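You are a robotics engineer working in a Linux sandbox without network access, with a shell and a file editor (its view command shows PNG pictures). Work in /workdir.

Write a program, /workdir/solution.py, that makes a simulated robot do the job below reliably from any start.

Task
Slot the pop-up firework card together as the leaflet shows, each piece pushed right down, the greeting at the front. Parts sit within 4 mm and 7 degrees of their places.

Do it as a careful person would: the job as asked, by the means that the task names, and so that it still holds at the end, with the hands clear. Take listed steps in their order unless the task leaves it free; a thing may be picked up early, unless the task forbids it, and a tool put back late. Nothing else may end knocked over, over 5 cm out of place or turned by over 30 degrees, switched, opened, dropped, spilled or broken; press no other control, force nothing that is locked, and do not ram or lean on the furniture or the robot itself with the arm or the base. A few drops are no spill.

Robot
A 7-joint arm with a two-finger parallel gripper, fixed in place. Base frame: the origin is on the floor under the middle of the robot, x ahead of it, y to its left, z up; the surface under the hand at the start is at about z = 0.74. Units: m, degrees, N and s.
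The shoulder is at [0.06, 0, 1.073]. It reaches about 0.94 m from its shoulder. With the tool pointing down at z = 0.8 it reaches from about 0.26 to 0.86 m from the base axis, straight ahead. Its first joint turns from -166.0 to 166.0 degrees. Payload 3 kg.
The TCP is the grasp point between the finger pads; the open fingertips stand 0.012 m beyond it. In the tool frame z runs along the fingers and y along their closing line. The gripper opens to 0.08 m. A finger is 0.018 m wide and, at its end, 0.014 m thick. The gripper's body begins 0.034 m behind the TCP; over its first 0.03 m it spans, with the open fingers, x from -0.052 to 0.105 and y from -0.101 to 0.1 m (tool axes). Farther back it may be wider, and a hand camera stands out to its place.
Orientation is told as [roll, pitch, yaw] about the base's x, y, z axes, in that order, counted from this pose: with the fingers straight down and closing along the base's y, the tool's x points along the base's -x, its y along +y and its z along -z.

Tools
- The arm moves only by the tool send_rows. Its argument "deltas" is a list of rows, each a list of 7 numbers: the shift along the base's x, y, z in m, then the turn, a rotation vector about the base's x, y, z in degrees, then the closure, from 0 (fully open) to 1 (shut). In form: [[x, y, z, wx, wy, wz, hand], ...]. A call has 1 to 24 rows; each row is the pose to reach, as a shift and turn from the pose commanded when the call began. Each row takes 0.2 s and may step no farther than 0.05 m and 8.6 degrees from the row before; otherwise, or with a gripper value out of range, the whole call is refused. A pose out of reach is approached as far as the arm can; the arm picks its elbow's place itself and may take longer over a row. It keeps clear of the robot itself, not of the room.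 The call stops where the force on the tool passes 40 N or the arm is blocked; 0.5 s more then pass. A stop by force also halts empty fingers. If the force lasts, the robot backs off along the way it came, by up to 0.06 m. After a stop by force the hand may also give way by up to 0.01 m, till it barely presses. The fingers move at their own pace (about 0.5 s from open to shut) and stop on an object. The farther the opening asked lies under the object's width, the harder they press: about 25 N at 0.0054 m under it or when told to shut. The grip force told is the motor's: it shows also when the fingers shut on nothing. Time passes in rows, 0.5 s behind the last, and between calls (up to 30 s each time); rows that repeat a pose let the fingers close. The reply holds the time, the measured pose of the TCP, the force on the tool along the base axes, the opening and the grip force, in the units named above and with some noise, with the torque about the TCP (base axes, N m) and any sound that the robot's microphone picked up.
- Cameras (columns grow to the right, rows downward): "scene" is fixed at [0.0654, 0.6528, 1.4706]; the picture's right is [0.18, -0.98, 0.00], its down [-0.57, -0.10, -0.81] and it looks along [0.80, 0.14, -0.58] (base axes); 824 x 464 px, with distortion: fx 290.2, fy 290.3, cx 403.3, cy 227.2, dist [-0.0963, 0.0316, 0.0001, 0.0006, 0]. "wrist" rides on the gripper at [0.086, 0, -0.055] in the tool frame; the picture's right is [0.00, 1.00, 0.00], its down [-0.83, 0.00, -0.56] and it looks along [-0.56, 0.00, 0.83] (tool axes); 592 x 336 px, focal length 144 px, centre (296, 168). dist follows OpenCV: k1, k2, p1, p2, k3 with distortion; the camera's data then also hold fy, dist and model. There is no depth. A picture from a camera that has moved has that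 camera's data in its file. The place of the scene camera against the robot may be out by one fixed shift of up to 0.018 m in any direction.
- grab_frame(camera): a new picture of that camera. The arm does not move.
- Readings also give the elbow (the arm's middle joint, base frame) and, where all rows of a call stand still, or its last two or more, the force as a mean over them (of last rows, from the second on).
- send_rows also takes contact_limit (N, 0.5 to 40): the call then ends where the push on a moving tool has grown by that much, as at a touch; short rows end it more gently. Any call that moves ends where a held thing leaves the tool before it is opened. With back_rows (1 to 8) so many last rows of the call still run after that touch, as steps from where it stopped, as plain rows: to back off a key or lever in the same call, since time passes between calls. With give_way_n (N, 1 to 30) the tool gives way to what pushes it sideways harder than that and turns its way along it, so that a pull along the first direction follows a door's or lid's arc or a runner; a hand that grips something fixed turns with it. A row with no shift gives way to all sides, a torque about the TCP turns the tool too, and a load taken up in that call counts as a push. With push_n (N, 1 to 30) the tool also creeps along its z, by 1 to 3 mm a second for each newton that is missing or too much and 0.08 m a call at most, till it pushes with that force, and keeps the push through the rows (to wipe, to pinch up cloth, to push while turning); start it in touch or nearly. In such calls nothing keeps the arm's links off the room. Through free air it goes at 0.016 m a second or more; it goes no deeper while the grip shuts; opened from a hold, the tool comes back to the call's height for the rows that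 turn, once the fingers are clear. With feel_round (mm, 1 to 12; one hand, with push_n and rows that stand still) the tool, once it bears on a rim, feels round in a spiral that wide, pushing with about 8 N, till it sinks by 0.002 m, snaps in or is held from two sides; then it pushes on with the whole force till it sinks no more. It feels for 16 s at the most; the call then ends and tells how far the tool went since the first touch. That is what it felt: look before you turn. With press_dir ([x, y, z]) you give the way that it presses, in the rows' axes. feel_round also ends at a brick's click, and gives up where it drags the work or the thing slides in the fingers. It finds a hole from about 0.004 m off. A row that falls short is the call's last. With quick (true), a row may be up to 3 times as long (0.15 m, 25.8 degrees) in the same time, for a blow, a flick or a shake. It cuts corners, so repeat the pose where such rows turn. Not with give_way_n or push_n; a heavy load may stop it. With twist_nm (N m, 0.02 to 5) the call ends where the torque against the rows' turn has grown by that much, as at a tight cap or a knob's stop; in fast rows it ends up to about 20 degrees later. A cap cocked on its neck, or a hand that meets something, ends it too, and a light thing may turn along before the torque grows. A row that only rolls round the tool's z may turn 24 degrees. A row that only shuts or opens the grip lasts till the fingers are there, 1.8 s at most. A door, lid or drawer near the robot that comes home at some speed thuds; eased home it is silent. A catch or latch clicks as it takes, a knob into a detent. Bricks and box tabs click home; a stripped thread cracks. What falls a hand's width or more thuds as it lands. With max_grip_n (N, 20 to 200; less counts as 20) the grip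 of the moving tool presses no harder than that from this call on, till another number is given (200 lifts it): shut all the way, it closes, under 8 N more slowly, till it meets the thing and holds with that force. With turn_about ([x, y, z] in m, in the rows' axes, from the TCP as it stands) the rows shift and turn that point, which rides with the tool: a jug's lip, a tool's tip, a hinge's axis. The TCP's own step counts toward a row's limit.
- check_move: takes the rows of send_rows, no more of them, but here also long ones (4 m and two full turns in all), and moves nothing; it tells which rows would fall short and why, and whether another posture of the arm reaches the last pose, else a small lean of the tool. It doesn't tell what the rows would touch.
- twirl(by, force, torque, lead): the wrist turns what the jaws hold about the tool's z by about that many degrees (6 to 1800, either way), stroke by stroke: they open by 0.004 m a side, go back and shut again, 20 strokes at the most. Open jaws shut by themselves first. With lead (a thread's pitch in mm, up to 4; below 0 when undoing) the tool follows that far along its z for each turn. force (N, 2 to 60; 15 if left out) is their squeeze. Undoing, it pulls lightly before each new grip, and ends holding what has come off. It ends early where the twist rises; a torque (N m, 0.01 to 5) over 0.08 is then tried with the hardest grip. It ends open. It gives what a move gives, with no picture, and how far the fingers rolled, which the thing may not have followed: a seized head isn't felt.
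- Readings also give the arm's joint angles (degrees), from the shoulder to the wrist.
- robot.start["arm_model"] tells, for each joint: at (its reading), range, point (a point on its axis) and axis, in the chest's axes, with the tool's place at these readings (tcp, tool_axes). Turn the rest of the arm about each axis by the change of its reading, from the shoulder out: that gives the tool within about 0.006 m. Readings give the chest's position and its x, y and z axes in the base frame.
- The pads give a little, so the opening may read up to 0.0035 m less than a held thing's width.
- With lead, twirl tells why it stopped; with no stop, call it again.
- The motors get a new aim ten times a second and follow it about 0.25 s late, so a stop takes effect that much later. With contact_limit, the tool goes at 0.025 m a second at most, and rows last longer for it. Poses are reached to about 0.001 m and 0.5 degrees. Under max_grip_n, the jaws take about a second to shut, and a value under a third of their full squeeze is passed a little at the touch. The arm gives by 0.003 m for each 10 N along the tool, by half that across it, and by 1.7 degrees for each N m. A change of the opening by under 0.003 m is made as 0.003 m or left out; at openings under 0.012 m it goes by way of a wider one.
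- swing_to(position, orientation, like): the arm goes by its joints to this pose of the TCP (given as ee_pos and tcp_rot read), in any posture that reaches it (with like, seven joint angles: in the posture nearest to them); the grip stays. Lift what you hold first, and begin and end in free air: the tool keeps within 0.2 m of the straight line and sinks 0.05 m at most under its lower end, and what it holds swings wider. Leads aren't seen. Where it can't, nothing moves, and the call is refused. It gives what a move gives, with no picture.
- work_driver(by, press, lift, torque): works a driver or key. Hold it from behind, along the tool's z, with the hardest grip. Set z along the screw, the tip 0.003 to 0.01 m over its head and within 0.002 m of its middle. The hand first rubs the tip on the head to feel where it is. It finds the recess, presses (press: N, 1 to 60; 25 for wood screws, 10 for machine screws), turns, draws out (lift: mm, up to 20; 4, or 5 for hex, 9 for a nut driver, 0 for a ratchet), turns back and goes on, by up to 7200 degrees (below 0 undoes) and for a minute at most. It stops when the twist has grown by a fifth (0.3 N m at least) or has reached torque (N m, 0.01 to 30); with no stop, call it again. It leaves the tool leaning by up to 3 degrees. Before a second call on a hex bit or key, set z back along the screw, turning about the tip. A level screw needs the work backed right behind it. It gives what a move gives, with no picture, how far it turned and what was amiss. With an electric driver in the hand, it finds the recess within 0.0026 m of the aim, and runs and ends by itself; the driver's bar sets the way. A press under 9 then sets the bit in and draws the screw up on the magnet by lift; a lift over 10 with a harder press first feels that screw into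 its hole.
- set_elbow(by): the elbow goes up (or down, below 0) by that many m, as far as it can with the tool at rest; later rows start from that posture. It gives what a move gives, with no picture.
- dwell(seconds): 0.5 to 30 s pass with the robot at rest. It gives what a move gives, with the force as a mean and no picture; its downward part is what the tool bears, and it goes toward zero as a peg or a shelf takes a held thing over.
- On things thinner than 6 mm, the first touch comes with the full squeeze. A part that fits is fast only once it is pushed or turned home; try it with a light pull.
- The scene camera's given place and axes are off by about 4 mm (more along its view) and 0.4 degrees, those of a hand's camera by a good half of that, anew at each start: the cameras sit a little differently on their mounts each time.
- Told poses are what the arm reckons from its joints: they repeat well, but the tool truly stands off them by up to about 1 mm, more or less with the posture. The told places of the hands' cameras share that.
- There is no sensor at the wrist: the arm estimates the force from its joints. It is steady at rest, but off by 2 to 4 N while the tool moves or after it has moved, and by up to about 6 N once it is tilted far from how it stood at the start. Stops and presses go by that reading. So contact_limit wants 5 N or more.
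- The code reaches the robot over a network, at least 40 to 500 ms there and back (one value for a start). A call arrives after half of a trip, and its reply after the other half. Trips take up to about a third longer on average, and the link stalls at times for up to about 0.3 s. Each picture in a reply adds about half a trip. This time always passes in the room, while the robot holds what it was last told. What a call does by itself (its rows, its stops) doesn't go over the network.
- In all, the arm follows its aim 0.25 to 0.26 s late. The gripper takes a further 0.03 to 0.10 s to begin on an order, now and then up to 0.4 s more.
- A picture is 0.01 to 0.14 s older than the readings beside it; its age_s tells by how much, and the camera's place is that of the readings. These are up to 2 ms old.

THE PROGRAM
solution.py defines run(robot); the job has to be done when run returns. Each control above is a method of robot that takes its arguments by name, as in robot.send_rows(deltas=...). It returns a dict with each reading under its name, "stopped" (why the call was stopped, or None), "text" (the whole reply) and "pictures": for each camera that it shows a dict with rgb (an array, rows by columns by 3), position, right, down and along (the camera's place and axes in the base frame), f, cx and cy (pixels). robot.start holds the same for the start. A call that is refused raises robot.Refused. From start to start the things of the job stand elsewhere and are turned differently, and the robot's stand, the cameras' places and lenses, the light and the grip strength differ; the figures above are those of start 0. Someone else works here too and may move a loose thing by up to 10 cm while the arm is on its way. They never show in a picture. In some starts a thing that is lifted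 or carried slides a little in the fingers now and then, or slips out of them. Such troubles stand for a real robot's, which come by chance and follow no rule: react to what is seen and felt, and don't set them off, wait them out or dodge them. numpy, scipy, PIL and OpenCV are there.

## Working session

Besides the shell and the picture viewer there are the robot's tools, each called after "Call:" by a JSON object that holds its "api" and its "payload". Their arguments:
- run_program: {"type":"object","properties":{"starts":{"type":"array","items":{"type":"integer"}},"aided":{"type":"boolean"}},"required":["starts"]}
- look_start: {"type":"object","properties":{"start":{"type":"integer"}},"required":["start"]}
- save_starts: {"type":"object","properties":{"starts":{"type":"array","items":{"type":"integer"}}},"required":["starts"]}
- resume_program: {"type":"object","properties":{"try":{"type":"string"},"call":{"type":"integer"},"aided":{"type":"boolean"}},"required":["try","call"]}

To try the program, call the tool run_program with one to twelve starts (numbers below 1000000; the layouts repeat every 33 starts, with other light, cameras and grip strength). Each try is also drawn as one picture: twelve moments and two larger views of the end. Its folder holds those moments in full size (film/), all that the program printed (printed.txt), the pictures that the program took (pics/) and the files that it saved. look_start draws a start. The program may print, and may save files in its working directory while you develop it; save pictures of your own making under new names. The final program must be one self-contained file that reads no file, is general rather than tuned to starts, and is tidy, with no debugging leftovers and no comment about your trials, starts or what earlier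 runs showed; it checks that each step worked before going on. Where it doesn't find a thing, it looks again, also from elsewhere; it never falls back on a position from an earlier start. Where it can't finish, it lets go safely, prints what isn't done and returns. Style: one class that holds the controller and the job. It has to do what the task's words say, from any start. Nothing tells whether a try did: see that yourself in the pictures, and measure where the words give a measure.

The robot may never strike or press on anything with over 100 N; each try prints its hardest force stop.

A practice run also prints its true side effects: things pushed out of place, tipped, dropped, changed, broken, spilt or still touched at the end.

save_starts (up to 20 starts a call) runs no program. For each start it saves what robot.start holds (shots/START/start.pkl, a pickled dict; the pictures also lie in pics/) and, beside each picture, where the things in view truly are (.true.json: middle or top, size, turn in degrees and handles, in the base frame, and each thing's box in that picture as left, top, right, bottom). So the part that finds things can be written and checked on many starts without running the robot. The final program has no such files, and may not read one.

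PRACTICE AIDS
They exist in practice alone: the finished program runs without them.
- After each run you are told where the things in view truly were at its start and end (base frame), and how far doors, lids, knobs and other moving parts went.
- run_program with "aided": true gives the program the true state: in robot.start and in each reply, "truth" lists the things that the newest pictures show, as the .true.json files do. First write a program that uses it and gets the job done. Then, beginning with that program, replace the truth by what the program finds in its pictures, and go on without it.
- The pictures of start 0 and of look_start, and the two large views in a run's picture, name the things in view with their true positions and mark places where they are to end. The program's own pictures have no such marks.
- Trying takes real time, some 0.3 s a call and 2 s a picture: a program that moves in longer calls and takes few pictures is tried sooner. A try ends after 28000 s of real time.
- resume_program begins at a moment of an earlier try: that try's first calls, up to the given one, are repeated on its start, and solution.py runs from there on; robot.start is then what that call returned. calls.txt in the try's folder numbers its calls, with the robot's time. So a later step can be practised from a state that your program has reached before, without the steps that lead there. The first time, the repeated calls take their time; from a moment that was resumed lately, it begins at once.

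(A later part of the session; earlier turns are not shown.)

```bash
cd /workdir && wc -l core.py dev.py && sed -n 1,420p core.py
```

```text
 1217 core.py
  109 dev.py
 1326 total
"""Slots the pop-up firework card together, guided by the wrist camera and by touch.

A pose on the table is (x, y, yaw). In a thing's own frame x points to the right, y to the back
and z up from the table. The hand's frame is the base frame turned with the tool, at the TCP.
"""
import itertools
from functools import partial
from types import SimpleNamespace as Record

import cv2
import numpy as np
from scipy.spatial import ConvexHull, cKDTree
from scipy.spatial.transform import Rotation

MM = 1e-3
UP = np.array([0.0, 0.0, 1.0])
TABLE = 0.74
REACH = 0.78
CLEAR = 0.945
WIDE = 0.08
BODY = 34 * MM

# The leaflet's rows from front to back: name, height in mm, colours from left to right.
LEAFLET = (("short", 63.5, ("pink", "yellow", "teal")),
           ("medium", 89.5, ("yellow", "teal", "pink")),
           ("tall", 115.5, ("teal", "pink", "yellow")))
# For each colour its hue and the least saturation that sets it off from wood and grey.
TINTS = {"pink": (340, 0.15), "yellow": (44, 0.42), "teal": (178, 0.06)}
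HEAD = 17.5 * MM
JOINT = 16 * MM * UP
# Free places left of the cut-out board, where a fallen piece is laid flat and where it is stood up.
LAY, STAND = np.array([-190, -100, 0]) * MM, np.array([-125, -95, 0]) * MM


def heading(yaw):
    return np.array([np.cos(np.radians(yaw)), np.sin(np.radians(yaw)), 0.0])


def wrap(angle, period=360):
    return (angle + period / 2) % period - period / 2


def turned(angles):
    return Rotation.from_euler("xyz", angles, degrees=True)


def to_world(pose, points):
    axes = np.array([heading(pose[2]), heading(pose[2] + 90), UP])
    return np.asarray(points, float) @ axes + [pose[0], pose[1], TABLE]


def to_local(pose, points):
    axes = np.array([heading(pose[2]), heading(pose[2] + 90), UP])
    return (np.asarray(points, float) - [pose[0], pose[1], TABLE]) @ axes.T


def box(x, y, length, width, low, high):
    """The two corners, in m, of a box whose middle, size and heights are in mm."""
    return np.array([[x - length / 2, y - width / 2, low], [x + length / 2, y + width / 2, high]]) * MM


def edge_points(boxes, spacing=3 * MM):
    """Points along the edges of boxes: place, direction, and the way out of the box."""
    found = []
    for corners, axis, (i, j) in itertools.product(boxes, range(3), np.ndindex(2, 2)):
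        a, b = (axis + 1) % 3, (axis + 2) % 3
        low, high = corners[0, axis] + 2 * MM, corners[1, axis] - 2 * MM
        for t in np.linspace(low, high, int(max(high - low, 0) / spacing + 0.99)):
            row = np.zeros((3, 3))
            row[0, [axis, a, b]] = t, corners[i, a], corners[j, b]
            row[1, axis] = 1
            row[2, [a, b]] = 2 * i - 1, 2 * j - 1
            found.append(row)
    return np.array(found)


def blocked(starts, end, boxes):
    """Which of the straight lines from starts to end pass through one of the boxes."""
    step = np.where(np.abs(end - starts) < 1e-9, 1e-9, end - starts)
    t = (np.asarray(boxes)[None] - starts[:, None, None]) / step[:, None, None]
    enter, leave = t.min(2).max(2), t.max(2).min(2)
    return ((leave > np.maximum(enter, 0)) & (enter < 1)).any(1)


def distance(pose, corners, points):
    """The least level distance from a box to the points, negative where one lies inside it."""
    local = to_local(pose, points).reshape(-1, 3)[:, :2]
    out = np.maximum(corners[0, :2] - local, local - corners[1, :2])
    return np.min(np.linalg.norm(np.maximum(out, 0), axis=1) + np.minimum(out.max(1), 0), initial=1.0)


def outline(thing, pose):
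    low, high = thing.boxes[0]
    t = np.linspace(0, 1, 12)[:, None]
    corners = np.array([low, [high[0], low[1], 0], [high[0], high[1], 0], [low[0], high[1], 0]])
    return to_world(pose, np.vstack([a + t * (b - a) for a, b in zip(corners, np.roll(corners, 1, 0))]))


def hand_room(tcp, yaw, tops):
    """The level distance from the gripper's body and camera to the tops that stand as high as they do."""
    tops = tops[tops[:, 2] > tcp[2] + BODY - 6 * MM]
    return min(distance([*tcp[:2], yaw], part, tops) for part in (box(0, 0, 104, 202, 0, 0), box(-81, 0, 58, 110, 0, 0)))


def hand_points(width):
    """Points that fill the hand and the way of its fingers, as they close on a thing of this width in mm."""
    parts = [(box(0, 0, 104, 202, 34, 74), 8), (box(-81, 0, 58, 110, 34, 74), 8)]
    for side, (thickness, low, high) in itertools.product((-1, 1), ((20, -12, 6), (30, 6, 34))):
        parts.append((box(0, side * (width + thickness) / 2, 18, thickness, low, high), 5))
    ticks = [[np.linspace(a, b, int((b - a) / (step * MM)) + 2) for a, b in corners.T] for corners, step in parts]
    return np.vstack([np.stack(np.meshgrid(*axes), -1).reshape(-1, 3) for axes in ticks])


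def sunk(points, blocks):
    """How far points have to rise to clear the table and these boxes, each of which comes with its pose."""
    depths = [TABLE - points[:, 2].min()]
    for pose, (low, high) in blocks:
        local = to_local(pose, points)
        over = ((local[:, :2] > low[:2] - 1.5 * MM) & (local[:, :2] < high[:2] + 1.5 * MM)).all(1)
        depths.append(high[2] - local[over, 2].min(initial=1.0))
    return max(depths)


def sample(image, pixels):
    pixels = np.asarray(pixels, np.float32)
    flat = pixels.reshape(len(pixels), -1, 2)
    values = cv2.remap(image, flat, None, cv2.INTER_CUBIC, borderMode=cv2.BORDER_REPLICATE)
    return values.reshape(pixels.shape[:-1] + image.shape[2:])


def make_view(picture, gap):
    """A wrist picture, balanced on the grey of the room, with its slopes in linear light."""
    rgb = picture["rgb"].astype(np.float32)
    room = rgb[:210].reshape(-1, 3)
    room = room[room.sum(1) > 0.6 * np.median(room.sum(1))]
    warmth = (room[:, 0] - room[:, 2]) / room.sum(1)
    rgb = rgb / np.median(room[warmth <= np.percentile(warmth, 40)], 0)
    tones = cv2.GaussianBlur(cv2.cvtColor(rgb ** 2.2 / 2.2, cv2.COLOR_RGB2YCrCb), (0, 0), 0.6)
    return Record(rgb=rgb, light=cv2.GaussianBlur(rgb.mean(2), (0, 0), 2) + 0.1, slopes=np.gradient(tones, axis=(1, 0)),
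                  gap=gap, f=picture["f"], centre=np.array([picture["cx"], picture["cy"]]) - 0.5,
                  place=np.array(picture["position"], float),
                  axes=np.array([picture["right"], picture["down"], picture["along"]], float))


def camera(view, mount):
    """The camera's place and axes; mount is its shift and turn from where it is told to sit."""
    return view.place + mount[:3] @ view.axes, Rotation.from_rotvec(mount[3:], degrees=True).as_matrix().T @ view.axes


def project(view, mount, points):
    place, axes = camera(view, mount)
    local = (points - place) @ axes.T
    return view.centre + view.f * local[..., :2] / np.maximum(local[..., 2:], 1e-3)


def in_sight(view, pixels):
    """Which pixels lie in the picture and are not covered by the gripper."""
    u, v = np.abs(pixels[..., 0] - view.centre[0]), pixels[..., 1] - view.centre[1]
    finger = (v > 36) & (u > 690 * view.gap - 5) & (u < 28 + 790 * view.gap + (v - 36) * (0.5 + 5.3 * view.gap))
    return (u < view.centre[0] - 5) & (v > 5 - view.centre[1]) & (v < 118) & ~finger


def wood(rgb):
    return np.clip(((rgb[..., 0] - rgb[..., 2]) / (rgb.sum(-1) + 0.3) - 0.05) / 0.03, -1, 1)


def navy(rgb):
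    return np.clip(np.minimum((0.55 - rgb[..., :2].mean(-1)) / 0.15, (rgb[..., 2] - rgb[..., 0] + 0.05) / 0.05), -1, 1)


def cream(rgb, width):
    """Whitish strips, less than so many pixels wide, that are brighter than what lies to either side."""
    red, blue = rgb[..., 0], rgb[..., 2]
    crest = cv2.morphologyEx(blue, cv2.MORPH_TOPHAT, cv2.getStructuringElement(cv2.MORPH_ELLIPSE, (width, width)))
    return np.tanh(crest / 0.22) * np.clip((0.27 - np.abs(blue / (np.abs(red) + 0.01) - 0.97)) / 0.12, 0, 1)


def dark(rgb):
    return np.clip((0.75 - rgb[..., :2].min(-1)) / 0.3, 0, 1)


def tinted(rgb, colour):
    hue, saturation, value = np.moveaxis(cv2.cvtColor(np.maximum(rgb, 0), cv2.COLOR_RGB2HSV), -1, 0)
    middle, least = TINTS[colour]
    return (np.clip((35 - np.abs(wrap(hue - middle))) / 15, 0, 1) * np.clip((saturation - least) / 0.18, 0, 1)
            * np.clip((value - 0.1) / 0.1, 0, 1))


def visible_edges(view, mount, thing, pose, rough):
    """The edge points of a thing that this view shows, with their pixels and outward normals."""
    place, along, out = np.moveaxis(thing.edges, 1, 0)
    eye = to_local(pose, camera(view, mount)[0])
    lifted = place + 0.3 * MM * out * np.where(place[:, 2:] < 1e-6, [1, 1, -1], 1)
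    pixels = project(view, mount, to_world(pose, place))
    tangent = project(view, mount, to_world(pose, place + MM * along)) - pixels
    length = np.linalg.norm(tangent, axis=1)
    normal = tangent[:, ::-1] * [1, -1] / np.maximum(length, 1e-9)[:, None]
    outward = project(view, mount, to_world(pose, place + 0.1 * MM * out)) - pixels
    normal *= np.where((outward * normal).sum(1) < 0, -1, 1)[:, None]
    faces = ((eye - place) * out > 0).sum(1)
    creases = len(thing.boxes) > 1 and not rough
    keep = in_sight(view, pixels) & ~blocked(lifted, eye, thing.boxes) & (length > 0.1) & ((faces == 1) | (creases & (faces == 2)))
    if rough:
        keep &= place[:, 2] <= thing.boxes[0][1, 2]
        keep &= (np.abs(place[:, :2]) > thing.boxes[0][1, :2] - MM).any(1)
    place, pixels, normal = place[keep], pixels[keep], normal[keep]
    keep = np.ones(len(place), bool)
    if creases and len(place):
        i, j = cKDTree(pixels).query_pairs(3.5, output_type="ndarray").T
        apart = np.abs(((pixels[i] - pixels[j]) * normal[i]).sum(1))
        crowded = (np.abs((normal[i] * normal[j]).sum(1)) > 0.9) & (apart > 0.3) & (apart < 2.5)
        keep[i[crowded]] = keep[j[crowded]] = False
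    return place[keep], pixels[keep], normal[keep]


def find_edges(view, pixels, normal, reach, material=None):
    """For each point the offset along its normal to the best step in the picture, and that step's height.

    With a material, the step sought is the one where that material ends.
    """
    steps = np.arange(-reach, reach + 0.01, 0.25)
    line = pixels[:, None] + steps[:, None] * normal[:, None]
    if material:
        inner, outer = (material(sample(view.rgb, line + side * normal[:, None])) for side in (-1.5, 1.5))
        height = 0.1 * cv2.GaussianBlur(np.maximum(inner - outer, 0), (13, 1), 3)
    else:
        slope = sum(sample(view.slopes[k], line) * normal[:, None, k:k + 1] for k in (0, 1))
        height = np.linalg.norm(slope, axis=2) / sample(view.light, pixels)[:, None]
    peak = (height[:, 1:-1] >= height[:, :-2]) & (height[:, 1:-1] > height[:, 2:])
    best = np.argmax(peak * height[:, 1:-1] * np.exp(-(steps[1:-1] / reach) ** 2), 1)
    rows = np.arange(len(best))
    a, b, c = (height[rows, best + k] for k in range(3))
    return steps[best + 1] + 0.125 * np.clip((a - c) / np.minimum(a - 2 * b + c, -1e-9), -1, 1), b * peak[rows, best]


def fit(thing, pose, views, mount, rough=(), fine=(4, 2.5, 1.5, 1.5), calibrate=False):
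    """Moves a thing until its edges lie on those of the views; gives pose, mount and the share of edges found."""
    x = np.r_[pose, mount]
    free = 9 if calibrate else 3
    scale = np.array([MM, MM, 0.3, MM, MM, MM, 0.2, 0.2, 0.2])[:free]
    prior = np.array([0.01, 0.01, 0.01, 0.1, 0.1, 0.1, 0.25, 0.25, 0.25])[:free]
    share = 0.0
    for reach, material in [(r, thing.material) for r in rough] + [(r, None) for r in fine]:
        matches, height = [], []
        for view in views:
            place, pixels, normal = visible_edges(view, x[3:], thing, x[:3], material is not None)
            if len(place):
                offset, step = find_edges(view, pixels, normal, reach, material)
                matches.append((view, place, pixels + offset[:, None] * normal, normal))
                height.extend(step)
        if len(height) < 60:
            return x[:3], x[3:], 0.0

        def misses(x):
            return np.concatenate([((project(view, x[3:], to_world(x[:3], place)) - seen) * normal).sum(1)
                                   for view, place, seen, normal in matches])

        height = np.array(height)
        slopes = np.array([misses(x + np.pad(step, (0, 9 - free))) - misses(x) for step in np.diag(scale)]).T
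        for _ in range(5):
            miss = misses(x)
            weight = height ** 2 / (height ** 2 + 0.05 ** 2) / (1 + (miss / (0.25 * reach)) ** 2) ** 2
            pull = prior * np.r_[0, 0, 0, x[3:free] / scale[3:]]
            x[:free] -= scale * np.linalg.solve(slopes.T @ (slopes * weight[:, None]) + np.diag(prior),
                                                slopes.T @ (weight * miss) + pull)
        share = float(np.mean((np.abs(misses(x)) < 0.6) & (height > 0.02)))
    return x[:3], x[3:], share


def search(thing, views, mount, centre, radius, cell=4 * MM):
    """The likeliest places and yaws of a thing, judged by its material in a plan of the table."""
    size = thing.boxes[0][1]
    ticks = np.arange(-radius - 0.2, radius + 0.2, cell)
    x, y = np.meshgrid(ticks + centre[0], ticks + centre[1])
    total, seen = np.zeros(x.shape), np.zeros(x.shape)
    for view in views:
        pixels = project(view, mount, np.dstack([x, y, np.full(x.shape, TABLE + min(size[2], 0.025))]))
        shown = in_sight(view, pixels)
        total += shown * thing.material(sample(view.rgb, pixels))
        seen += shown
    plan = np.float32(total / np.maximum(seen, 1))
    dx, dy = np.meshgrid(*[np.arange(-48, 49) * cell] * 2)
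    yaws, scores = np.arange(0, 180, 5), []
    for yaw in yaws:
        c, s = heading(yaw)[:2]
        beyond = np.maximum(np.abs(dx * c + dy * s) - size[0], np.abs(dy * c - dx * s) - size[1])
        inside, rim, ring = beyond < 0, (beyond < 0) & (beyond > -0.016), (beyond > 0) & (beyond < 0.02)
        scores.append(cv2.filter2D(plan, -1, np.float32(inside / inside.sum() + rim / rim.sum() - 2 * ring / ring.sum()) / 4))
    best, turn = np.max(scores, 0), np.argmax(scores, 0)
    best[np.hypot(x - centre[0], y - centre[1]) > radius] = -1
    poses = []
    while len(poses) < 4 and best.max() > 0.3:
        i = np.unravel_index(np.argmax(best), best.shape)
        poses.append(np.array([x[i], y[i], yaws[turn[i]]]))
        best[np.hypot(x - x[i], y - y[i]) < 0.08] = -1
    return poses


def overlap(view, mount, mask, points, outward):
    """How well sets of contour points part a mask's inside from its outside, from -1 to 1."""
    inner, outer = (project(view, mount, points + side * outward) for side in (-1, 1))
    return np.mean((sample(mask, inner) - sample(mask, outer)) * in_sight(view, inner), -1)


def find_top(views, mount, pose, place, piece, span=12):
    """How well the top of an upright piece shows near where it should, and how far off it is along x and y."""
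    shifts = np.array([(x, y, 0) for x, y in itertools.product(np.arange(-span, span + 0.1, 0.75), repeat=2)]) * MM
    points, outward = np.moveaxis(piece.contour[piece.contour[:, 0, 2] > piece.height - 1.8 * HEAD], 1, 0)
    points = to_world(pose, place + shifts[:, None] + points)
    outward = outward @ [heading(pose[2]), heading(pose[2] + 90), UP]
    scores = []
    for view in views:
        eye = to_local(pose, camera(view, mount)[0]) - place - piece.height * UP
        shown = in_sight(view, project(view, mount, points)).mean()
        if abs(eye[1]) > 0.35 * np.linalg.norm(eye) and shown > 0.6:
            mask = cv2.GaussianBlur(piece.material(view.rgb), (0, 0), 0.7)
            scores.append(np.mean([overlap(view, mount, mask, points, r * MM * outward) for r in (2, 3.8)], 0) / shown)
    score = np.mean(scores, 0) if scores else np.zeros(len(shifts))
    weight = np.exp((score - score.max()) / 0.02)
    return score.max(), weight @ shifts / weight.sum()


def find_loose(views, mount, sign, centre, twins):
    """Searches near a centre for the sign of a fallen piece, leaving out the outlines of the twins that share it.

    Gives how well it shows, the place of the piece's foot and its rotation.
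    """
    def scores(places, turns, bands):
        axes = turns.as_matrix().transpose(0, 2, 1)
        points = places[:, None] + (sign.contour[:, 0] - sign.pivot) @ axes
        fits = [overlap(view, mount, mask, points, band * MM * sign.contour[:, 1] @ axes)
                for view, mask in zip(views, masks) for band in bands]
        return np.mean(fits, 0) - 10 * np.maximum(TABLE - points[..., 2].min(1), 0)

    random, masks = np.random.default_rng(0), []
    for view in views:
        mask = sign.material(view.rgb)
        for twin in twins:
            corners = [np.int32(project(view, mount, twin).round())]
            mask = cv2.polylines(cv2.fillPoly(mask, corners, 0), corners, True, 0, 5 - 2 * sign.upright)
        masks.append(cv2.GaussianBlur(mask, (0, 0), 0.7))
    grid = np.mgrid[-160:160:4, -160:160:4, 2:130:4].reshape(3, 80, -1).transpose(1, 2, 0) * MM + [*centre[:2], TABLE]
    shown = [sample(cv2.GaussianBlur(mask, (0, 0), 2.5 - sign.upright), project(view, mount, grid)) for view, mask in zip(views, masks)]
    solid = np.maximum(np.sort(shown, 0)[:len(views) // 2 + 1].mean(0).ravel(), 1e-3) ** 4
    places = random.choice(grid.reshape(-1, 3), 6000, p=solid / solid.sum())
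    turns, play = Rotation.random(len(places), random), np.array([2, 2, 6])
    if sign.upright:
        turns, play = turned(random.normal(size=places.shape) ** 3 * [0, 5, 1000]), np.array([0, 0.7, 0.7])
    best = scores(places, turns, (3.8,))
    for count, rounds, spread, bands in ((300, 16, 5, (3.8,)), (40, 40, 2.5, (3.8,)), (10, 100, 1, (2, 3.8))):
        keep = np.argsort(-best)[:count]
        places, turns = places[keep], turns[keep]
        for _ in range(rounds):
            parents = np.tile(np.arange(count), 7)
            steps = spread * random.uniform(0.1, 1, (7 * count, 1)) ** 2 * random.normal(size=(7 * count, 6))
            steps[-count:] = sign.upright * random.normal(size=(count, 1)) * [26, 0, 0, 0, 0, 0]
            steps[:count] = 0
            places = places[parents] + turns[parents].apply(steps[:, :3] * MM)
            turns = turns[parents] * Rotation.from_rotvec(steps[:, 3:] * play, degrees=True)
            best = scores(places, turns, bands)
            keep = np.argmax(best.reshape(7, count), 0) * count + np.arange(count)
            places, turns, best = places[keep], turns[keep], best[keep]
    i = np.argmax(best)
    return best[i], places[i] - turns[i].apply(sign.pivot), turns[i]


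def find_slide(view, mount, tcp, angles, piece, foot):
    """How a held piece has moved in the fingers: forward, up, and its pitch about the TCP in degrees.

    The camera sees the piece edge-on, as a light or dark strip whose two ends tell this.
    """
    def ends(slide):
        moved = turned((0, slide[2], 0)).apply(piece.ends + foot) + [slide[0], 0, slide[1]]
        return project(view, mount, tcp + turned(angles).apply(moved))

    def solve(spread, seen):
        slide, used = np.zeros(3), slice(2 - len(seen), 2)
        for _ in range(3):
            slopes = np.array([(ends(slide + 0.1 * step) - ends(slide))[used] @ way * 10 for step in np.diag(spread)]).T
            miss = (seen - ends(slide)[used]) @ way + slopes @ (slide / spread)
            slide = spread * (slopes.T @ np.linalg.solve(slopes @ slopes.T + 0.3 ** 2 * np.eye(len(seen)), miss))
        return slide

    def end(guess, outward, reach):
        for span, material in ((reach, lambda rgb: shade * np.log(np.abs(rgb.mean(-1)) + 0.05)), (1.5, None)):
            guess = guess + find_edges(view, guess[None], outward[None], span, material)[0] * outward
        return guess

    shade = -1 if piece.material is dark else 1
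    doubt = 1 if piece.lost is None else 3
    loose, firm = np.array([0.5 * doubt * MM, 5 * MM, 2.0]), doubt * np.array([0.4 * MM, 0.35 * MM, 0.2])
    bottom, top = ends([0, -4 * MM, 0])
    way = (top - bottom) / np.linalg.norm(top - bottom)
    top = end(top, way, 18)
    bottom = end(ends(solve(loose * [1, 1, 0.1], np.array([top])))[0], -way, 5)
    slide = solve(loose, np.array([bottom, top]))
    return slide if slide[1] < -1.5 * MM or abs(slide[2] * foot[2]) > 0.09 else solve(firm, np.array([bottom, top]))


def in_hand(tcp, axes, point, up):
    """Where a point of a gripped piece lies in the hand's frame, and the hand's pitch at which its up is upright."""
    point, up = axes.inv().apply([point - tcp, up])
    return point * [1, 0, 1], -np.degrees(np.arctan2(up[0], up[2]))


def make_thing(name, material, boxes, handle=None):
    """A thing on the table. handle is where along y it may be pinched, and how wide it is there, in mm."""
    return Record(name=name, material=material, boxes=boxes, edges=edge_points(boxes), handle=handle, pose=None)


def make_contour(corners, spacing=6):
    """Points and outward normals along an upright polygon, whose corners (x, z) are in mm and go round clockwise."""
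    corners, contour = np.insert(corners, 1, 0, axis=1), []
    for a, b in zip(corners, np.roll(corners, -1, 0)):
        length = np.linalg.norm(b - a)
        contour += [((a + t * (b - a)) * MM, np.cross(b - a, [0, 1, 0]) / length)
                    for count in [round(length / spacing)] for t in (np.arange(count) + 0.5) / max(count, 1)]
    return np.array(contour)
```

```bash
cd /workdir && sed -n 420,860p core.py
```

```text
def make_piece(name, material, holder, home, slot, size, depth, turn=180, lean=0):
    """A flat piece; lengths in mm. depth is that of the grip under its top, turn the hand's yaw on holder and base.

    From the middle of its foot are told: its ends, the corners between which the camera sees it in the fingers;
    its holds (x, z, the axis along which the fingers close, width); and its signs, the outlines by which it is found.
    """
    width, height = size
    holds, signs = [(0, height - depth - 4, 1, 3)], []
    if height < 35:
        notches = [(x + side * 2.2, z) for x in (-39, -13, 13, 39) for side, z in ((-1, 28), (-1, 16), (1, 16), (1, 28))]
        corners = [(-68.5, 0), (-68.5, 28), *notches, (68.5, 28), (68.5, 0)]
        ends = [corners[0], (-9, height)]
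        holds += [(x, 14, 2, 28) for x in (0, -26, 26, -52, 52)]
        teeth = np.reshape([x for x, z in corners if z == 28], (-1, 2))
        crest = np.vstack([make_contour([(a, -1.4), (a, 1.4), (b, 1.4), (b, -1.4)], 4) for a, b in teeth])
        crest = crest[..., [0, 2, 1]] * [[1], [0.6]] + [height * MM * UP, np.zeros(3)]
        signs = [Record(contour=crest, material=partial(material, width=5), pivot=height * MM * UP, upright=True)]
        material = partial(material, width=31)
    elif width > 35:
        corners = [(-width / 2, 0), (-width / 2, height), (width / 2, height), (width / 2, 0)]
        ends = [corners[0], corners[2]]
    else:
        half = [(11, 0), (11, 24), (3.5, 24)] + [16.2 * heading(a)[:2] + [0, height - 17.5] for a in range(-78, 90, 24)]
        corners = [(-x, z) for x, z in half] + half[::-1]
        ends = [corners[0], (-8.75, height - 2.35)]
        waists = [(height - 42, 7)] * (height > 80) + [(height - 17.5, 35), (12, 22)]
        holds += [(0, z, 0, across) for z, across in waists] + [(0, z, 1, 3) for z, _ in waists]
    contour = make_contour(corners)
    signs.append(Record(contour=contour, material=material, pivot=max(height - 17.5, height / 2) * MM * UP, upright=False))
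    return Record(name=name, material=material, holder=holder, home=np.r_[home, 9] * MM, slot=np.array(slot) * MM, turn=turn,
                  width=width * MM, height=height * MM, depth=depth * MM, ends=np.insert(ends, 1, 0, axis=1) * MM,
                  contour=contour, signs=signs, holds=holds, lean=lean, placed=False, lost=None)


class CardBuilder:
    """Moves the arm, keeps track of the things on the table and builds the card."""

    def __init__(self, robot):
        self.robot, self.state = robot, robot.start
        self.shoulder = np.array(robot.start["chest position"]) + [0.06, 0, 0]
        self.opening, self.mount, self.held = WIDE, np.zeros(6), None
        self.base = make_thing("base", navy, [box(0, 0, 133, 125, 0, 50)])
        self.board = make_thing("cut-out board", wood, [box(0, 0, 210, 220, 0, 9)] + [
            box(x, y, 34, 16, 9, 23) for x in (-66, 0, 66) for y in (-75, 0, 75)], (-75, 34))
        self.rack = make_thing("strut board", wood, [box(0, 0, 190, 250, 0, 9), box(0, 85, 133, 16, 9, 23)] + [
            box(x, -40, 16, 148.5, 9, 23) for x in (-60, 0, 60)], (-85, 16))
        self.struts = [make_piece(f"{side} strut", cream, self.rack, (60 * i, -40), (40 * i, 0.6, 22), (137, 28), -1, 90)
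                       for side, i in (("left", -1), ("middle", 0), ("right", 1))]
        self.cutouts = [make_piece(f"{size} {colour} cut-out", partial(tinted, colour=colour), self.board,
                                   (66 * (i - 1), 75 * (row - 1)), (40 * (i - 1), 26 * row - 38.4, 26), (35, height), 5, lean=3 * (row > 0))
                        for row, (size, height, colours) in enumerate(LEAFLET) for i, colour in enumerate(colours)]
        self.backdrop = make_piece("backdrop", dark, self.rack, (0, 85), (0, 39.6, 26), (121, 138), 8)
        self.pieces = self.struts + self.cutouts + [self.backdrop]

    # The arm

    @property
    def tcp(self):
        return np.array(self.state["ee_pos"], float)

    @property
    def angles(self):
        return np.array(self.state["tcp_rot"], float)

    def azimuth(self, point):
        return np.degrees(np.arctan2(point[1] - self.shoulder[1], point[0] - self.shoulder[0]))

    def radius(self, point):
        return np.hypot(point[0] - self.shoulder[0], point[1] - self.shoulder[1])

    def wrist_turn(self, point, yaw):
        """The hand's yaw against the arm's plane, counted through the middle of the wrist's range."""
        return 45 + wrap(yaw - self.azimuth(point) - 45)

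    def send(self, rows, **limits):
        rows = [[float(value) for value in (*row, 1 - self.opening / WIDE)] for row in rows]
        self.state = self.robot.send_rows(deltas=rows, **limits)
        if self.held and self.state["finger_gap"] < 1.2 * MM:
            piece, self.held = self.held, None
            piece.lost = self.tcp
            raise LookupError(f"the {piece.name} slipped out of the fingers")
        return not self.state["stopped"]

    def calls_to(self, goal, angles, step, turn):
        """The rows, call by call, of the straight way to a pose from the measured one."""
        goal, angles, start, first = np.array(goal, float), np.array(angles, float), self.tcp, self.angles
        angles[2] = self.azimuth(goal) + self.wrist_turn(goal, angles[2])
        first[2] = self.azimuth(start) + self.wrist_turn(start, first[2])
        count = int(max(np.linalg.norm(goal - start) / step, np.abs(angles - first).sum() / turn)) + 1
        path = [(start + t * (goal - start), turned(first + t * (angles - first))) for t in np.linspace(0, 1, count + 1)]
        return [[(*(p - path[i][0]), *(r * path[i][1].inv()).as_rotvec(degrees=True)) for p, r in path[i + 1:i + 23]]
                for i in range(0, count, 22)]

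    def reaches(self, goal, angles):
        rows = [[*map(float, row), 0.5] for row in self.calls_to(goal, angles, 0.1, 25)[0]]
        return "would fall short" not in self.robot.check_move(deltas=rows)["text"]

    def move(self, goal, angles, step=0.035, turn=7.0, **limits):
        done = all(self.send(rows, **limits) for rows in self.calls_to(goal, angles, step, turn))
        return done and np.linalg.norm(self.tcp - goal) < 5 * MM

    def go(self, goal, angles, **pace):
        if not self.move(goal, angles, **pace):
            raise RuntimeError(f"the hand did not get to {np.round(goal, 3)}: {self.state['stopped'] or 'out of reach'}")

    def nudge(self, shift, rows=1, **limits):
        return self.send([(*(np.asarray(shift) * (i + 1) / rows), 0, 0, 0) for i in range(rows)], **limits)

    def fingers(self, opening):
        self.opening = opening
        self.send([np.zeros(6)] * 3)
        return self.state["finger_gap"]

    def pinch(self, width):
        """Shuts the fingers in steps on a thing that stands firm, so that they don't strike it."""
        for opening in (width + 7 * MM, width + 3.5 * MM, width + 0.3 * MM):
            self.fingers(opening)
        return self.fingers(0) > width / 2

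    def rise(self, height):
        if height > self.tcp[2] + 2 * MM:
            self.go([*self.tcp[:2], height], self.angles)

    def travel(self, goal, angles, height=CLEAR):
        """Goes up, across at a height that clears everything on the table, and down."""
        if np.linalg.norm(self.tcp[:2] - goal[:2]) > 8 * MM or abs(wrap(self.angles[2] - angles[2])) > 5:
            self.rise(height)
            self.go([*goal[:2], max(height, goal[2])], angles)
        if abs(self.tcp[2] - goal[2]) > 2 * MM or np.linalg.norm(self.tcp[:2] - goal[:2]) > 1 * MM:
            self.go(goal, angles)

    # Looking

    def look(self):
        return make_view(self.robot.grab_frame(camera="wrist")["pictures"]["wrist"], self.state["finger_gap"])

    def look_at(self, point, yaw, back, height):
        """A view from behind a point along this yaw, with the hand turned as near to it as the wrist allows."""
        eye = np.r_[point[:2], height] - (back + 0.086) * heading(yaw)
        yaw = self.azimuth(eye) + np.clip(self.wrist_turn(eye, yaw), -90, 180)
        goal = eye + 0.086 * heading(yaw)
        goal -= max(self.radius(goal) - REACH + 0.03, 0) * heading(self.azimuth(goal))
        self.travel(goal, (0, 0, yaw), min(CLEAR, max(height, self.tcp[2])) if self.held is None else CLEAR)
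        return self.look()

    def locate(self, thing, views, centre, radius):
        """Searches the views for a thing; a known one keeps the nearest of the yaws in which it looks alike."""
        fits = []
        for guess in search(thing, views, self.mount, centre, radius):
            guess = fit(thing, guess, views, self.mount, rough=(14, 10, 6), fine=())[0]
            fits += [fit(thing, guess + [0, 0, turn], views, self.mount, rough=(8, 4), calibrate=not self.mount.any())
                     for turn in range(0, 360 if thing is self.rack else 180, 90)]
        pose, _, share = max(fits, key=lambda result: result[2], default=(None, None, 0))
        if share < (0.7 if thing is self.base else 0.55):
            return False
        if thing.pose is not None and thing is not self.rack:
            pose[2] = thing.pose[2] + wrap(pose[2] - thing.pose[2], 180)
        thing.pose = pose
        return True

    def track(self, thing, view, steady=2 * MM):
        """Updates a thing's pose from a near view, and tells whether it still stood where it was thought to."""
        pose, _, share = fit(thing, thing.pose, [view], self.mount)
        if share < 0.9:
            other, _, more = fit(thing, thing.pose, [view], self.mount, rough=(12, 8, 4))
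            pose, share = (other, more) if more > share + 0.08 else (pose, share)
        shift = np.abs(outline(thing, pose) - outline(thing, thing.pose)).max()
        if share > 0.55 and shift < 12 * MM:
            thing.pose = pose
            return shift < steady
        self.rise(CLEAR + (self.held.height if self.held else 0) * 0.7)
        self.find_again(thing)
        return False

    def find_again(self, thing):
        views = [self.look()]
        for turn in (0, 70, -50, None):
            if self.locate(thing, views, thing.pose, 0.2):
                return
            if turn is not None:
                views.append(self.look_at(thing.pose, self.azimuth(thing.pose) + turn, 0.1, 1.03))
        raise RuntimeError(f"the {thing.name} is no longer to be seen")

    def survey(self):
        """Finds the base, calibrates the camera on it, and then finds the boards."""
        first, views = self.azimuth(self.tcp), []
        for azimuth in (first, first / 2 + 10, 20, 45, -10, 70, 30):
            views = views[-1:] + [self.look_at(self.shoulder + 0.47 * heading(azimuth), azimuth, 0, 1.05)]
            if len(views) > 1 and self.locate(self.base, views, self.shoulder + 0.35 * heading(azimuth), 0.55):
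                views = self.calibrate()
                if views:
                    break
        else:
            raise RuntimeError("the base is nowhere to be seen")
        for thing in (self.board, self.rack):
            for turn in (60, -60, 0, None):
                if self.locate(thing, views, self.base.pose, 0.5):
                    break
                if turn is None:
                    raise RuntimeError(f"the {thing.name} is nowhere to be seen")
                views = views[-2:] + [self.look_at(self.base.pose, self.azimuth(self.base.pose) + turn, 0.03, 1.03)]

    def calibrate(self):
        """Turns the hand above the base at two heights and solves for how the camera sits on its mount."""
        pose, mount, views = self.base.pose, self.mount, []
        for height, turns in ((0.98, (-90, 0, 90, 180)), (0.88, (180, 90, 0, -90))):
            views += [self.look_at(self.base.pose, self.azimuth(pose) + turn, 0, height) for turn in turns]
            pose, mount, share = fit(self.base, pose, views, mount, fine=(6, 4, 2.5, 1.5, 1.5), calibrate=True)
            if share < 0.85:
                return []
        self.base.pose, self.mount = pose, mount
        return views[:4]

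    def greeting(self, side):
        """How much brighter than its ends the middle of the base's front (-1) or back (1) wall is, through its print."""
        for _ in range(3):
            view = self.look_at(self.base.pose, self.base.pose[2] - 90 * side, 0.09, 0.92)
            if self.track(self.base, view):
                break
        x, z = np.meshgrid(np.linspace(-0.055, 0.055, 110), np.linspace(0.022, 0.03, 9))
        wall = to_world(self.base.pose, np.dstack([x, np.full(x.shape, 0.0625 * side), z]))
        red = sample(view.rgb, project(view, self.mount, wall))[..., 0] + 0.02
        return red[np.abs(x) < 0.028].mean() / red[np.abs(x) > 0.036].mean()

    def read_colours(self):
        """Finds which end of the cut-out board is its front, and which colour stands in which pocket."""
        views = []
        for turn in (-20, 25, 0):
            views.append(self.look_at(self.board.pose, self.azimuth(self.board.pose) + turn, 0.17, 0.97))
            if not self.track(self.board, views[-1], 8 * MM):
                views = []
            readings = []
            for half in (0, 180):
                pose, homes, scores = self.board.pose + [0, 0, half], [], []
                for row in (self.cutouts[i:i + 3] for i in (0, 3, 6)):
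                    pockets = [np.r_[x * MM, row[0].home[1:]] for x in (-66, 0, 66)]
                    match = [[find_top(views, self.mount, pose, pocket, piece, 4.5)[0] for pocket in pockets] for piece in row]
                    order = max(itertools.permutations(range(3)), key=lambda o: sum(m[k] for m, k in zip(match, o)))
                    homes += [pockets[k] for k in order]
                    scores += [m[k] for m, k in zip(match, order)]
                readings.append((min(scores), pose, homes))
            score, pose, homes = max(readings, key=lambda reading: reading[0])
            if score > 0.25:
                self.board.pose = pose
                for piece, home in zip(self.cutouts, homes):
                    piece.home = home
                return
        raise RuntimeError("the nine cut-outs are not all to be seen on their board")

    # Making room

    def grip_point(self, piece, pose, place):
        return to_world(pose, place + (piece.height - piece.depth) * UP)

    def where(self, piece):
        return (self.base.pose, piece.slot) if piece.placed else (piece.holder.pose, piece.home)

    def tops(self, pieces):
        """Points along the top edges of these pieces, where they now stand."""
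        points = [np.zeros((0, 3))]
        for piece in pieces:
            pose, place = self.where(piece)
            points.append(to_world(pose, place + piece.height * UP + np.linspace(-0.5, 0.5, 7)[:, None] * piece.width * heading(piece.turn)))
        return np.vstack(points)

    def on_table(self, point):
        """How far a point lies inside the area that the things covered at first."""
        return -np.max(self.hull[:, :2] @ point[:2] + self.hull[:, 2])

    def handle(self, holder):
        return np.array([0, holder.handle[0], 25]) * MM

    def holder_spot(self, pieces, base):
        """The nearest pose of their board that brings these pieces within reach and leaves the base room."""
        holder = pieces[0].holder
        now = holder.pose
        beyond = max(self.radius(to_world(now, piece.home)) for piece in pieces) - REACH
        if beyond <= 0:
            return now
        card = np.vstack([self.tops([p for p in self.cutouts if p.placed]), outline(self.base, self.base.pose) + 50 * MM * UP])
        options = []
        for way, turn, extra in itertools.product(range(-60, 61, 10), (0, -10, 10), (4 * MM, 10 * MM, 20 * MM)):
            shift = -(beyond / np.cos(np.radians(way)) + extra) * heading(self.azimuth(to_world(now, pieces[-1].home)) + way)
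            pose = now + [*shift[:2], turn]
            if max(self.radius(to_world(pose, piece.home)) for piece in pieces) < REACH:
                room = self.on_table(pose) - 15 * MM
                if base is not None:
                    room = min([room, hand_room(to_world(pose, self.handle(holder)), pose[2] + 90, card)] + [
                        distance(now + t * (pose - now), holder.boxes[0], outline(self.base, base)) for t in (0.5, 1)])
                options.append((min(room, 20 * MM) - 0.2 * np.linalg.norm(shift) - abs(turn) * 0.3 * MM, room, pose))
        _, room, pose = max(options, key=lambda option: option[0], default=(0, -1, now))
        if room < 2 * MM and base is not None:
            raise RuntimeError(f"there is no room to bring the {pieces[0].name} within reach")
        return pose

    def base_spot(self, yaw):
        """The pose near the base's own that leaves the hand and the boards the most room."""
        now, later = self.base.pose, self.holder_spot([self.backdrop], None)
        first = self.tops(self.cutouts + [self.backdrop])
        options = []
        for x, y in itertools.product(np.arange(-45, 46, 5) * MM, np.arange(-45, 11, 5) * MM):
            pose = np.r_[(now + x * heading(yaw) + y * heading(yaw + 90))[:2], yaw]
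            middle = to_world(pose, [0, 0, 0])
            rooms = [distance(thing.pose, thing.boxes[0], middle) - 85 * MM for thing in (self.board, self.rack)]
            rooms += [distance(later, self.rack.boxes[0], outline(self.base, pose)), REACH - 0.03 - self.radius(pose),
                      self.on_table(pose) - min(self.on_table(now) - 20 * MM, 45 * MM), 68 * MM - np.hypot(x, y)]
            rooms += [hand_room(self.grip_point(piece, pose, piece.slot), yaw + piece.turn, first)
                      for piece in self.struts[::2] + self.cutouts[:3:2]]
            options.append((min(min(rooms), 25 * MM) - 0.15 * np.hypot(x, y), pose))
        return max(options, key=lambda option: option[0])[1]

    def slide(self, thing, spot, turn, width, goal, lift):
        """Pinches a thing at a spot of its own frame and takes it along the table to a new pose."""
        opening = width + 17 * MM
        self.fingers(opening)
        for _ in range(4):
            start = thing.pose
            self.travel(to_world(start, spot + 0.11 * UP), (0, 0, start[2] + turn))
            if self.track(thing, self.look()):
                break
            if np.abs(outline(thing, thing.pose) - outline(thing, start)).max() > 10 * MM:
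                return
        start = thing.pose
        self.go(to_world(start, spot + 0.035 * UP), (0, 0, start[2] + turn))
        if self.move(to_world(start, spot), (0, 0, start[2] + turn), step=5 * MM, contact_limit=8) and self.pinch(width):
            change = np.r_[goal[:2] - start[:2], wrap(goal[2] - start[2])]
            count = int(max(np.linalg.norm(change[:2]) / (6 * MM), abs(change[2]) / 4)) + 1
            path = [(start, lift)] + [(start + change * (i + 1) / count, lift) for i in range(count)] + [(start + change, 0)]
            origin, yaw = to_world(start, spot), start[2]
            for i in range(0, len(path), 20):
                part = [(to_world(pose, spot + height * UP), pose[2]) for pose, height in path[i:i + 20]]
                if not self.send([(*(point - origin), 0, 0, angle - yaw) for point, angle in part], contact_limit=15):
                    break
                origin, yaw = part[-1]
            yaw = start[2] + wrap(self.angles[2] - turn - start[2])
            thing.pose = np.r_[(self.tcp - to_world([0, 0, yaw], spot))[:2], yaw]
        self.fingers(opening)
        self.go(self.tcp + 0.03 * UP, self.angles, step=0.01)
        self.rise(TABLE + spot[2] + 0.11)
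        self.track(thing, self.look())

    def face_front(self):
        """Turns the base, stroke by stroke, until its greeting faces the way the cut-outs do."""
        front, back = self.greeting(-1), self.greeting(1)
        if back > front:
            self.base.pose[2] += 180
        goal = self.base_spot(self.board.pose[2])
        behind = self.base.pose[:2] @ heading(goal[2] + 90)[:2] + 0.165
        for _ in range(8):
            now = self.base.pose
            left = wrap(goal[2] - now[2])
            if abs(left) < 8 and np.linalg.norm(goal[:2] - now[:2]) < 8 * MM:
                break
            fence = [to_world([0, 0, goal[2]], [x, behind, 0.15]) for x in np.arange(-1, 1, 0.02)]
            tops = np.vstack([self.tops(self.cutouts + [self.backdrop]), fence])
            strokes = []
            for wall, side, share in itertools.product(range(0, 360, 90), (90, -90), (1, 0.8, 0.6, 0.45, 0.3, 0)):
                spot = (61 if wall % 180 else 65) * MM * heading(wall) + 20 * MM * heading(wall + 90) * (wall % 180 > 0) + 44 * MM * UP
                end = np.r_[goal[:2], now[2] + share * left]
                path = [now + t * (end - now) for t in np.linspace(0, 1, 9)]
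                wrist = [self.wrist_turn(to_world(pose, spot), pose[2] + wall + side) for pose in path]
                if -95 < min(wrist) and max(wrist) < 185 and np.abs(np.diff(wrist)).max() < 90:
                    room = min(min(hand_room(to_world(pose, spot), pose[2] + wall + side, tops),
                                   REACH + 0.01 - self.radius(to_world(pose, spot))) for pose in path)
                    gain = share * abs(left) + 1000 * np.linalg.norm(goal[:2] - now[:2])
                    if room > 3 * MM and gain > 6:
                        strokes.append((min(room, 15 * MM) / MM * 8 + gain + room / MM * 0.1, spot, wall + side, end))
            if not strokes:
                break
            _, spot, turn, end = max(strokes, key=lambda stroke: stroke[0])
            self.slide(self.base, spot, turn, 3 * MM, end, 2 * MM)
        if abs(wrap(goal[2] - self.base.pose[2])) > 25 or self.greeting(-1) < 1.2:
            raise RuntimeError("the greeting could not be brought to the front")

    def shift(self, holder, plan):
        """Draws a board along the table until it stands where the plan wants it."""
        for _ in range(3):
            goal = plan()
            if np.abs(outline(holder, goal) - outline(holder, holder.pose)).max() < 4 * MM:
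                return
            self.slide(holder, self.handle(holder), 90, holder.handle[1] * MM, goal, 0)

    # Building

    def take(self, piece):
        """Picks a piece from its holder, and gives the place of its foot in the hand's frame."""
        holder, opening = piece.holder, 20 * MM
        row = [p for p in self.pieces if p.height == piece.height and not p.placed]
        for _ in range(6):
            self.shift(holder, lambda: self.holder_spot(row, self.base.pose))
            self.fingers(opening)
            point = self.grip_point(piece, holder.pose, piece.home)
            self.travel(np.r_[point[:2], max(point[2] + 0.045, 0.89)], (0, 0, holder.pose[2] + piece.turn))
            if not self.track(holder, self.look()):
                continue
            angles = np.array([0, 0, holder.pose[2] + piece.turn])
            point = self.grip_point(piece, holder.pose, piece.home) + MM * heading(angles[2]) * (holder is self.board)
            self.go(point + 0.028 * UP, angles)
            if self.move(point, angles, step=5 * MM, contact_limit=8):
                if 1.5 * MM < self.fingers(0) < 5 * MM:
                    foot = turned(self.angles).inv().apply(to_world(holder.pose, piece.home) - self.tcp)
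                    self.held, foot[1] = piece, 0
                    self.nudge(0.032 * UP, 6)
                    return foot
            self.fingers(opening)
            self.go(self.tcp + 0.045 * UP, self.angles, step=0.01)
        raise RuntimeError(f"the {piece.name} could not be picked up")

    def bring(self, piece):
        """Carries the held piece low over its board, a cut-out in front of its row, to the edge next to the base."""
        holder = piece.holder
        here = to_local(holder.pose, self.tcp)
        edge = np.sign(to_local(holder.pose, np.r_[self.base.pose[:2], 0])[0]) * (holder.boxes[0][1, 0] - 17 * MM)
        if holder is self.board:
            here[1] -= 20 * MM
            self.go(to_world(holder.pose, here), self.angles, step=0.01)
        if piece is not self.backdrop:
            self.go(to_world(holder.pose, [edge, *here[1:]]), self.angles, step=0.02)

    def hand_pose(self, piece, foot, pitch, above, lean=0.0):
        """The hand's pose that holds a piece this far above its seat, leaning forward about the middle of its joint."""
        upright = turned((-lean, 0, self.base.pose[2] + piece.turn))
        hand = upright * turned((0, -pitch, 0))
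        joint = to_world(self.base.pose, piece.slot + JOINT + above * UP)
        return joint - upright.apply(JOINT) - hand.apply(foot), hand.as_euler("xyz", degrees=True)

    def put(self, piece, first_foot):
        """Lowers the held piece into its slots, presses it home and lets go."""
        height = max(self.tops(self.cutouts)[:, 2].max() + 0.02 - first_foot[2], CLEAR)
        height = TABLE + 0.13 if piece in self.struts else height
        foot, pitch = first_foot, 0.0
        tries = [(1, 0), (1, 0), (0, 0), (1, 1), (1, -1), (0, 1), (0, -1), (1, 2), (1, -2), (1, 0)]
        for _ in range(len(tries)):
            point, angles = self.hand_pose(piece, foot, pitch, 0)
            self.travel(np.r_[point[:2], height], angles, height)
            if not self.track(self.base, self.look()):
                continue
            point, angles = self.hand_pose(piece, foot, pitch, 38 * MM + 0.3 * min(piece.height, 0.12))
            self.go(point - 0.03 * heading(angles[2]) * (piece is self.backdrop), angles)
            view = self.look()
```

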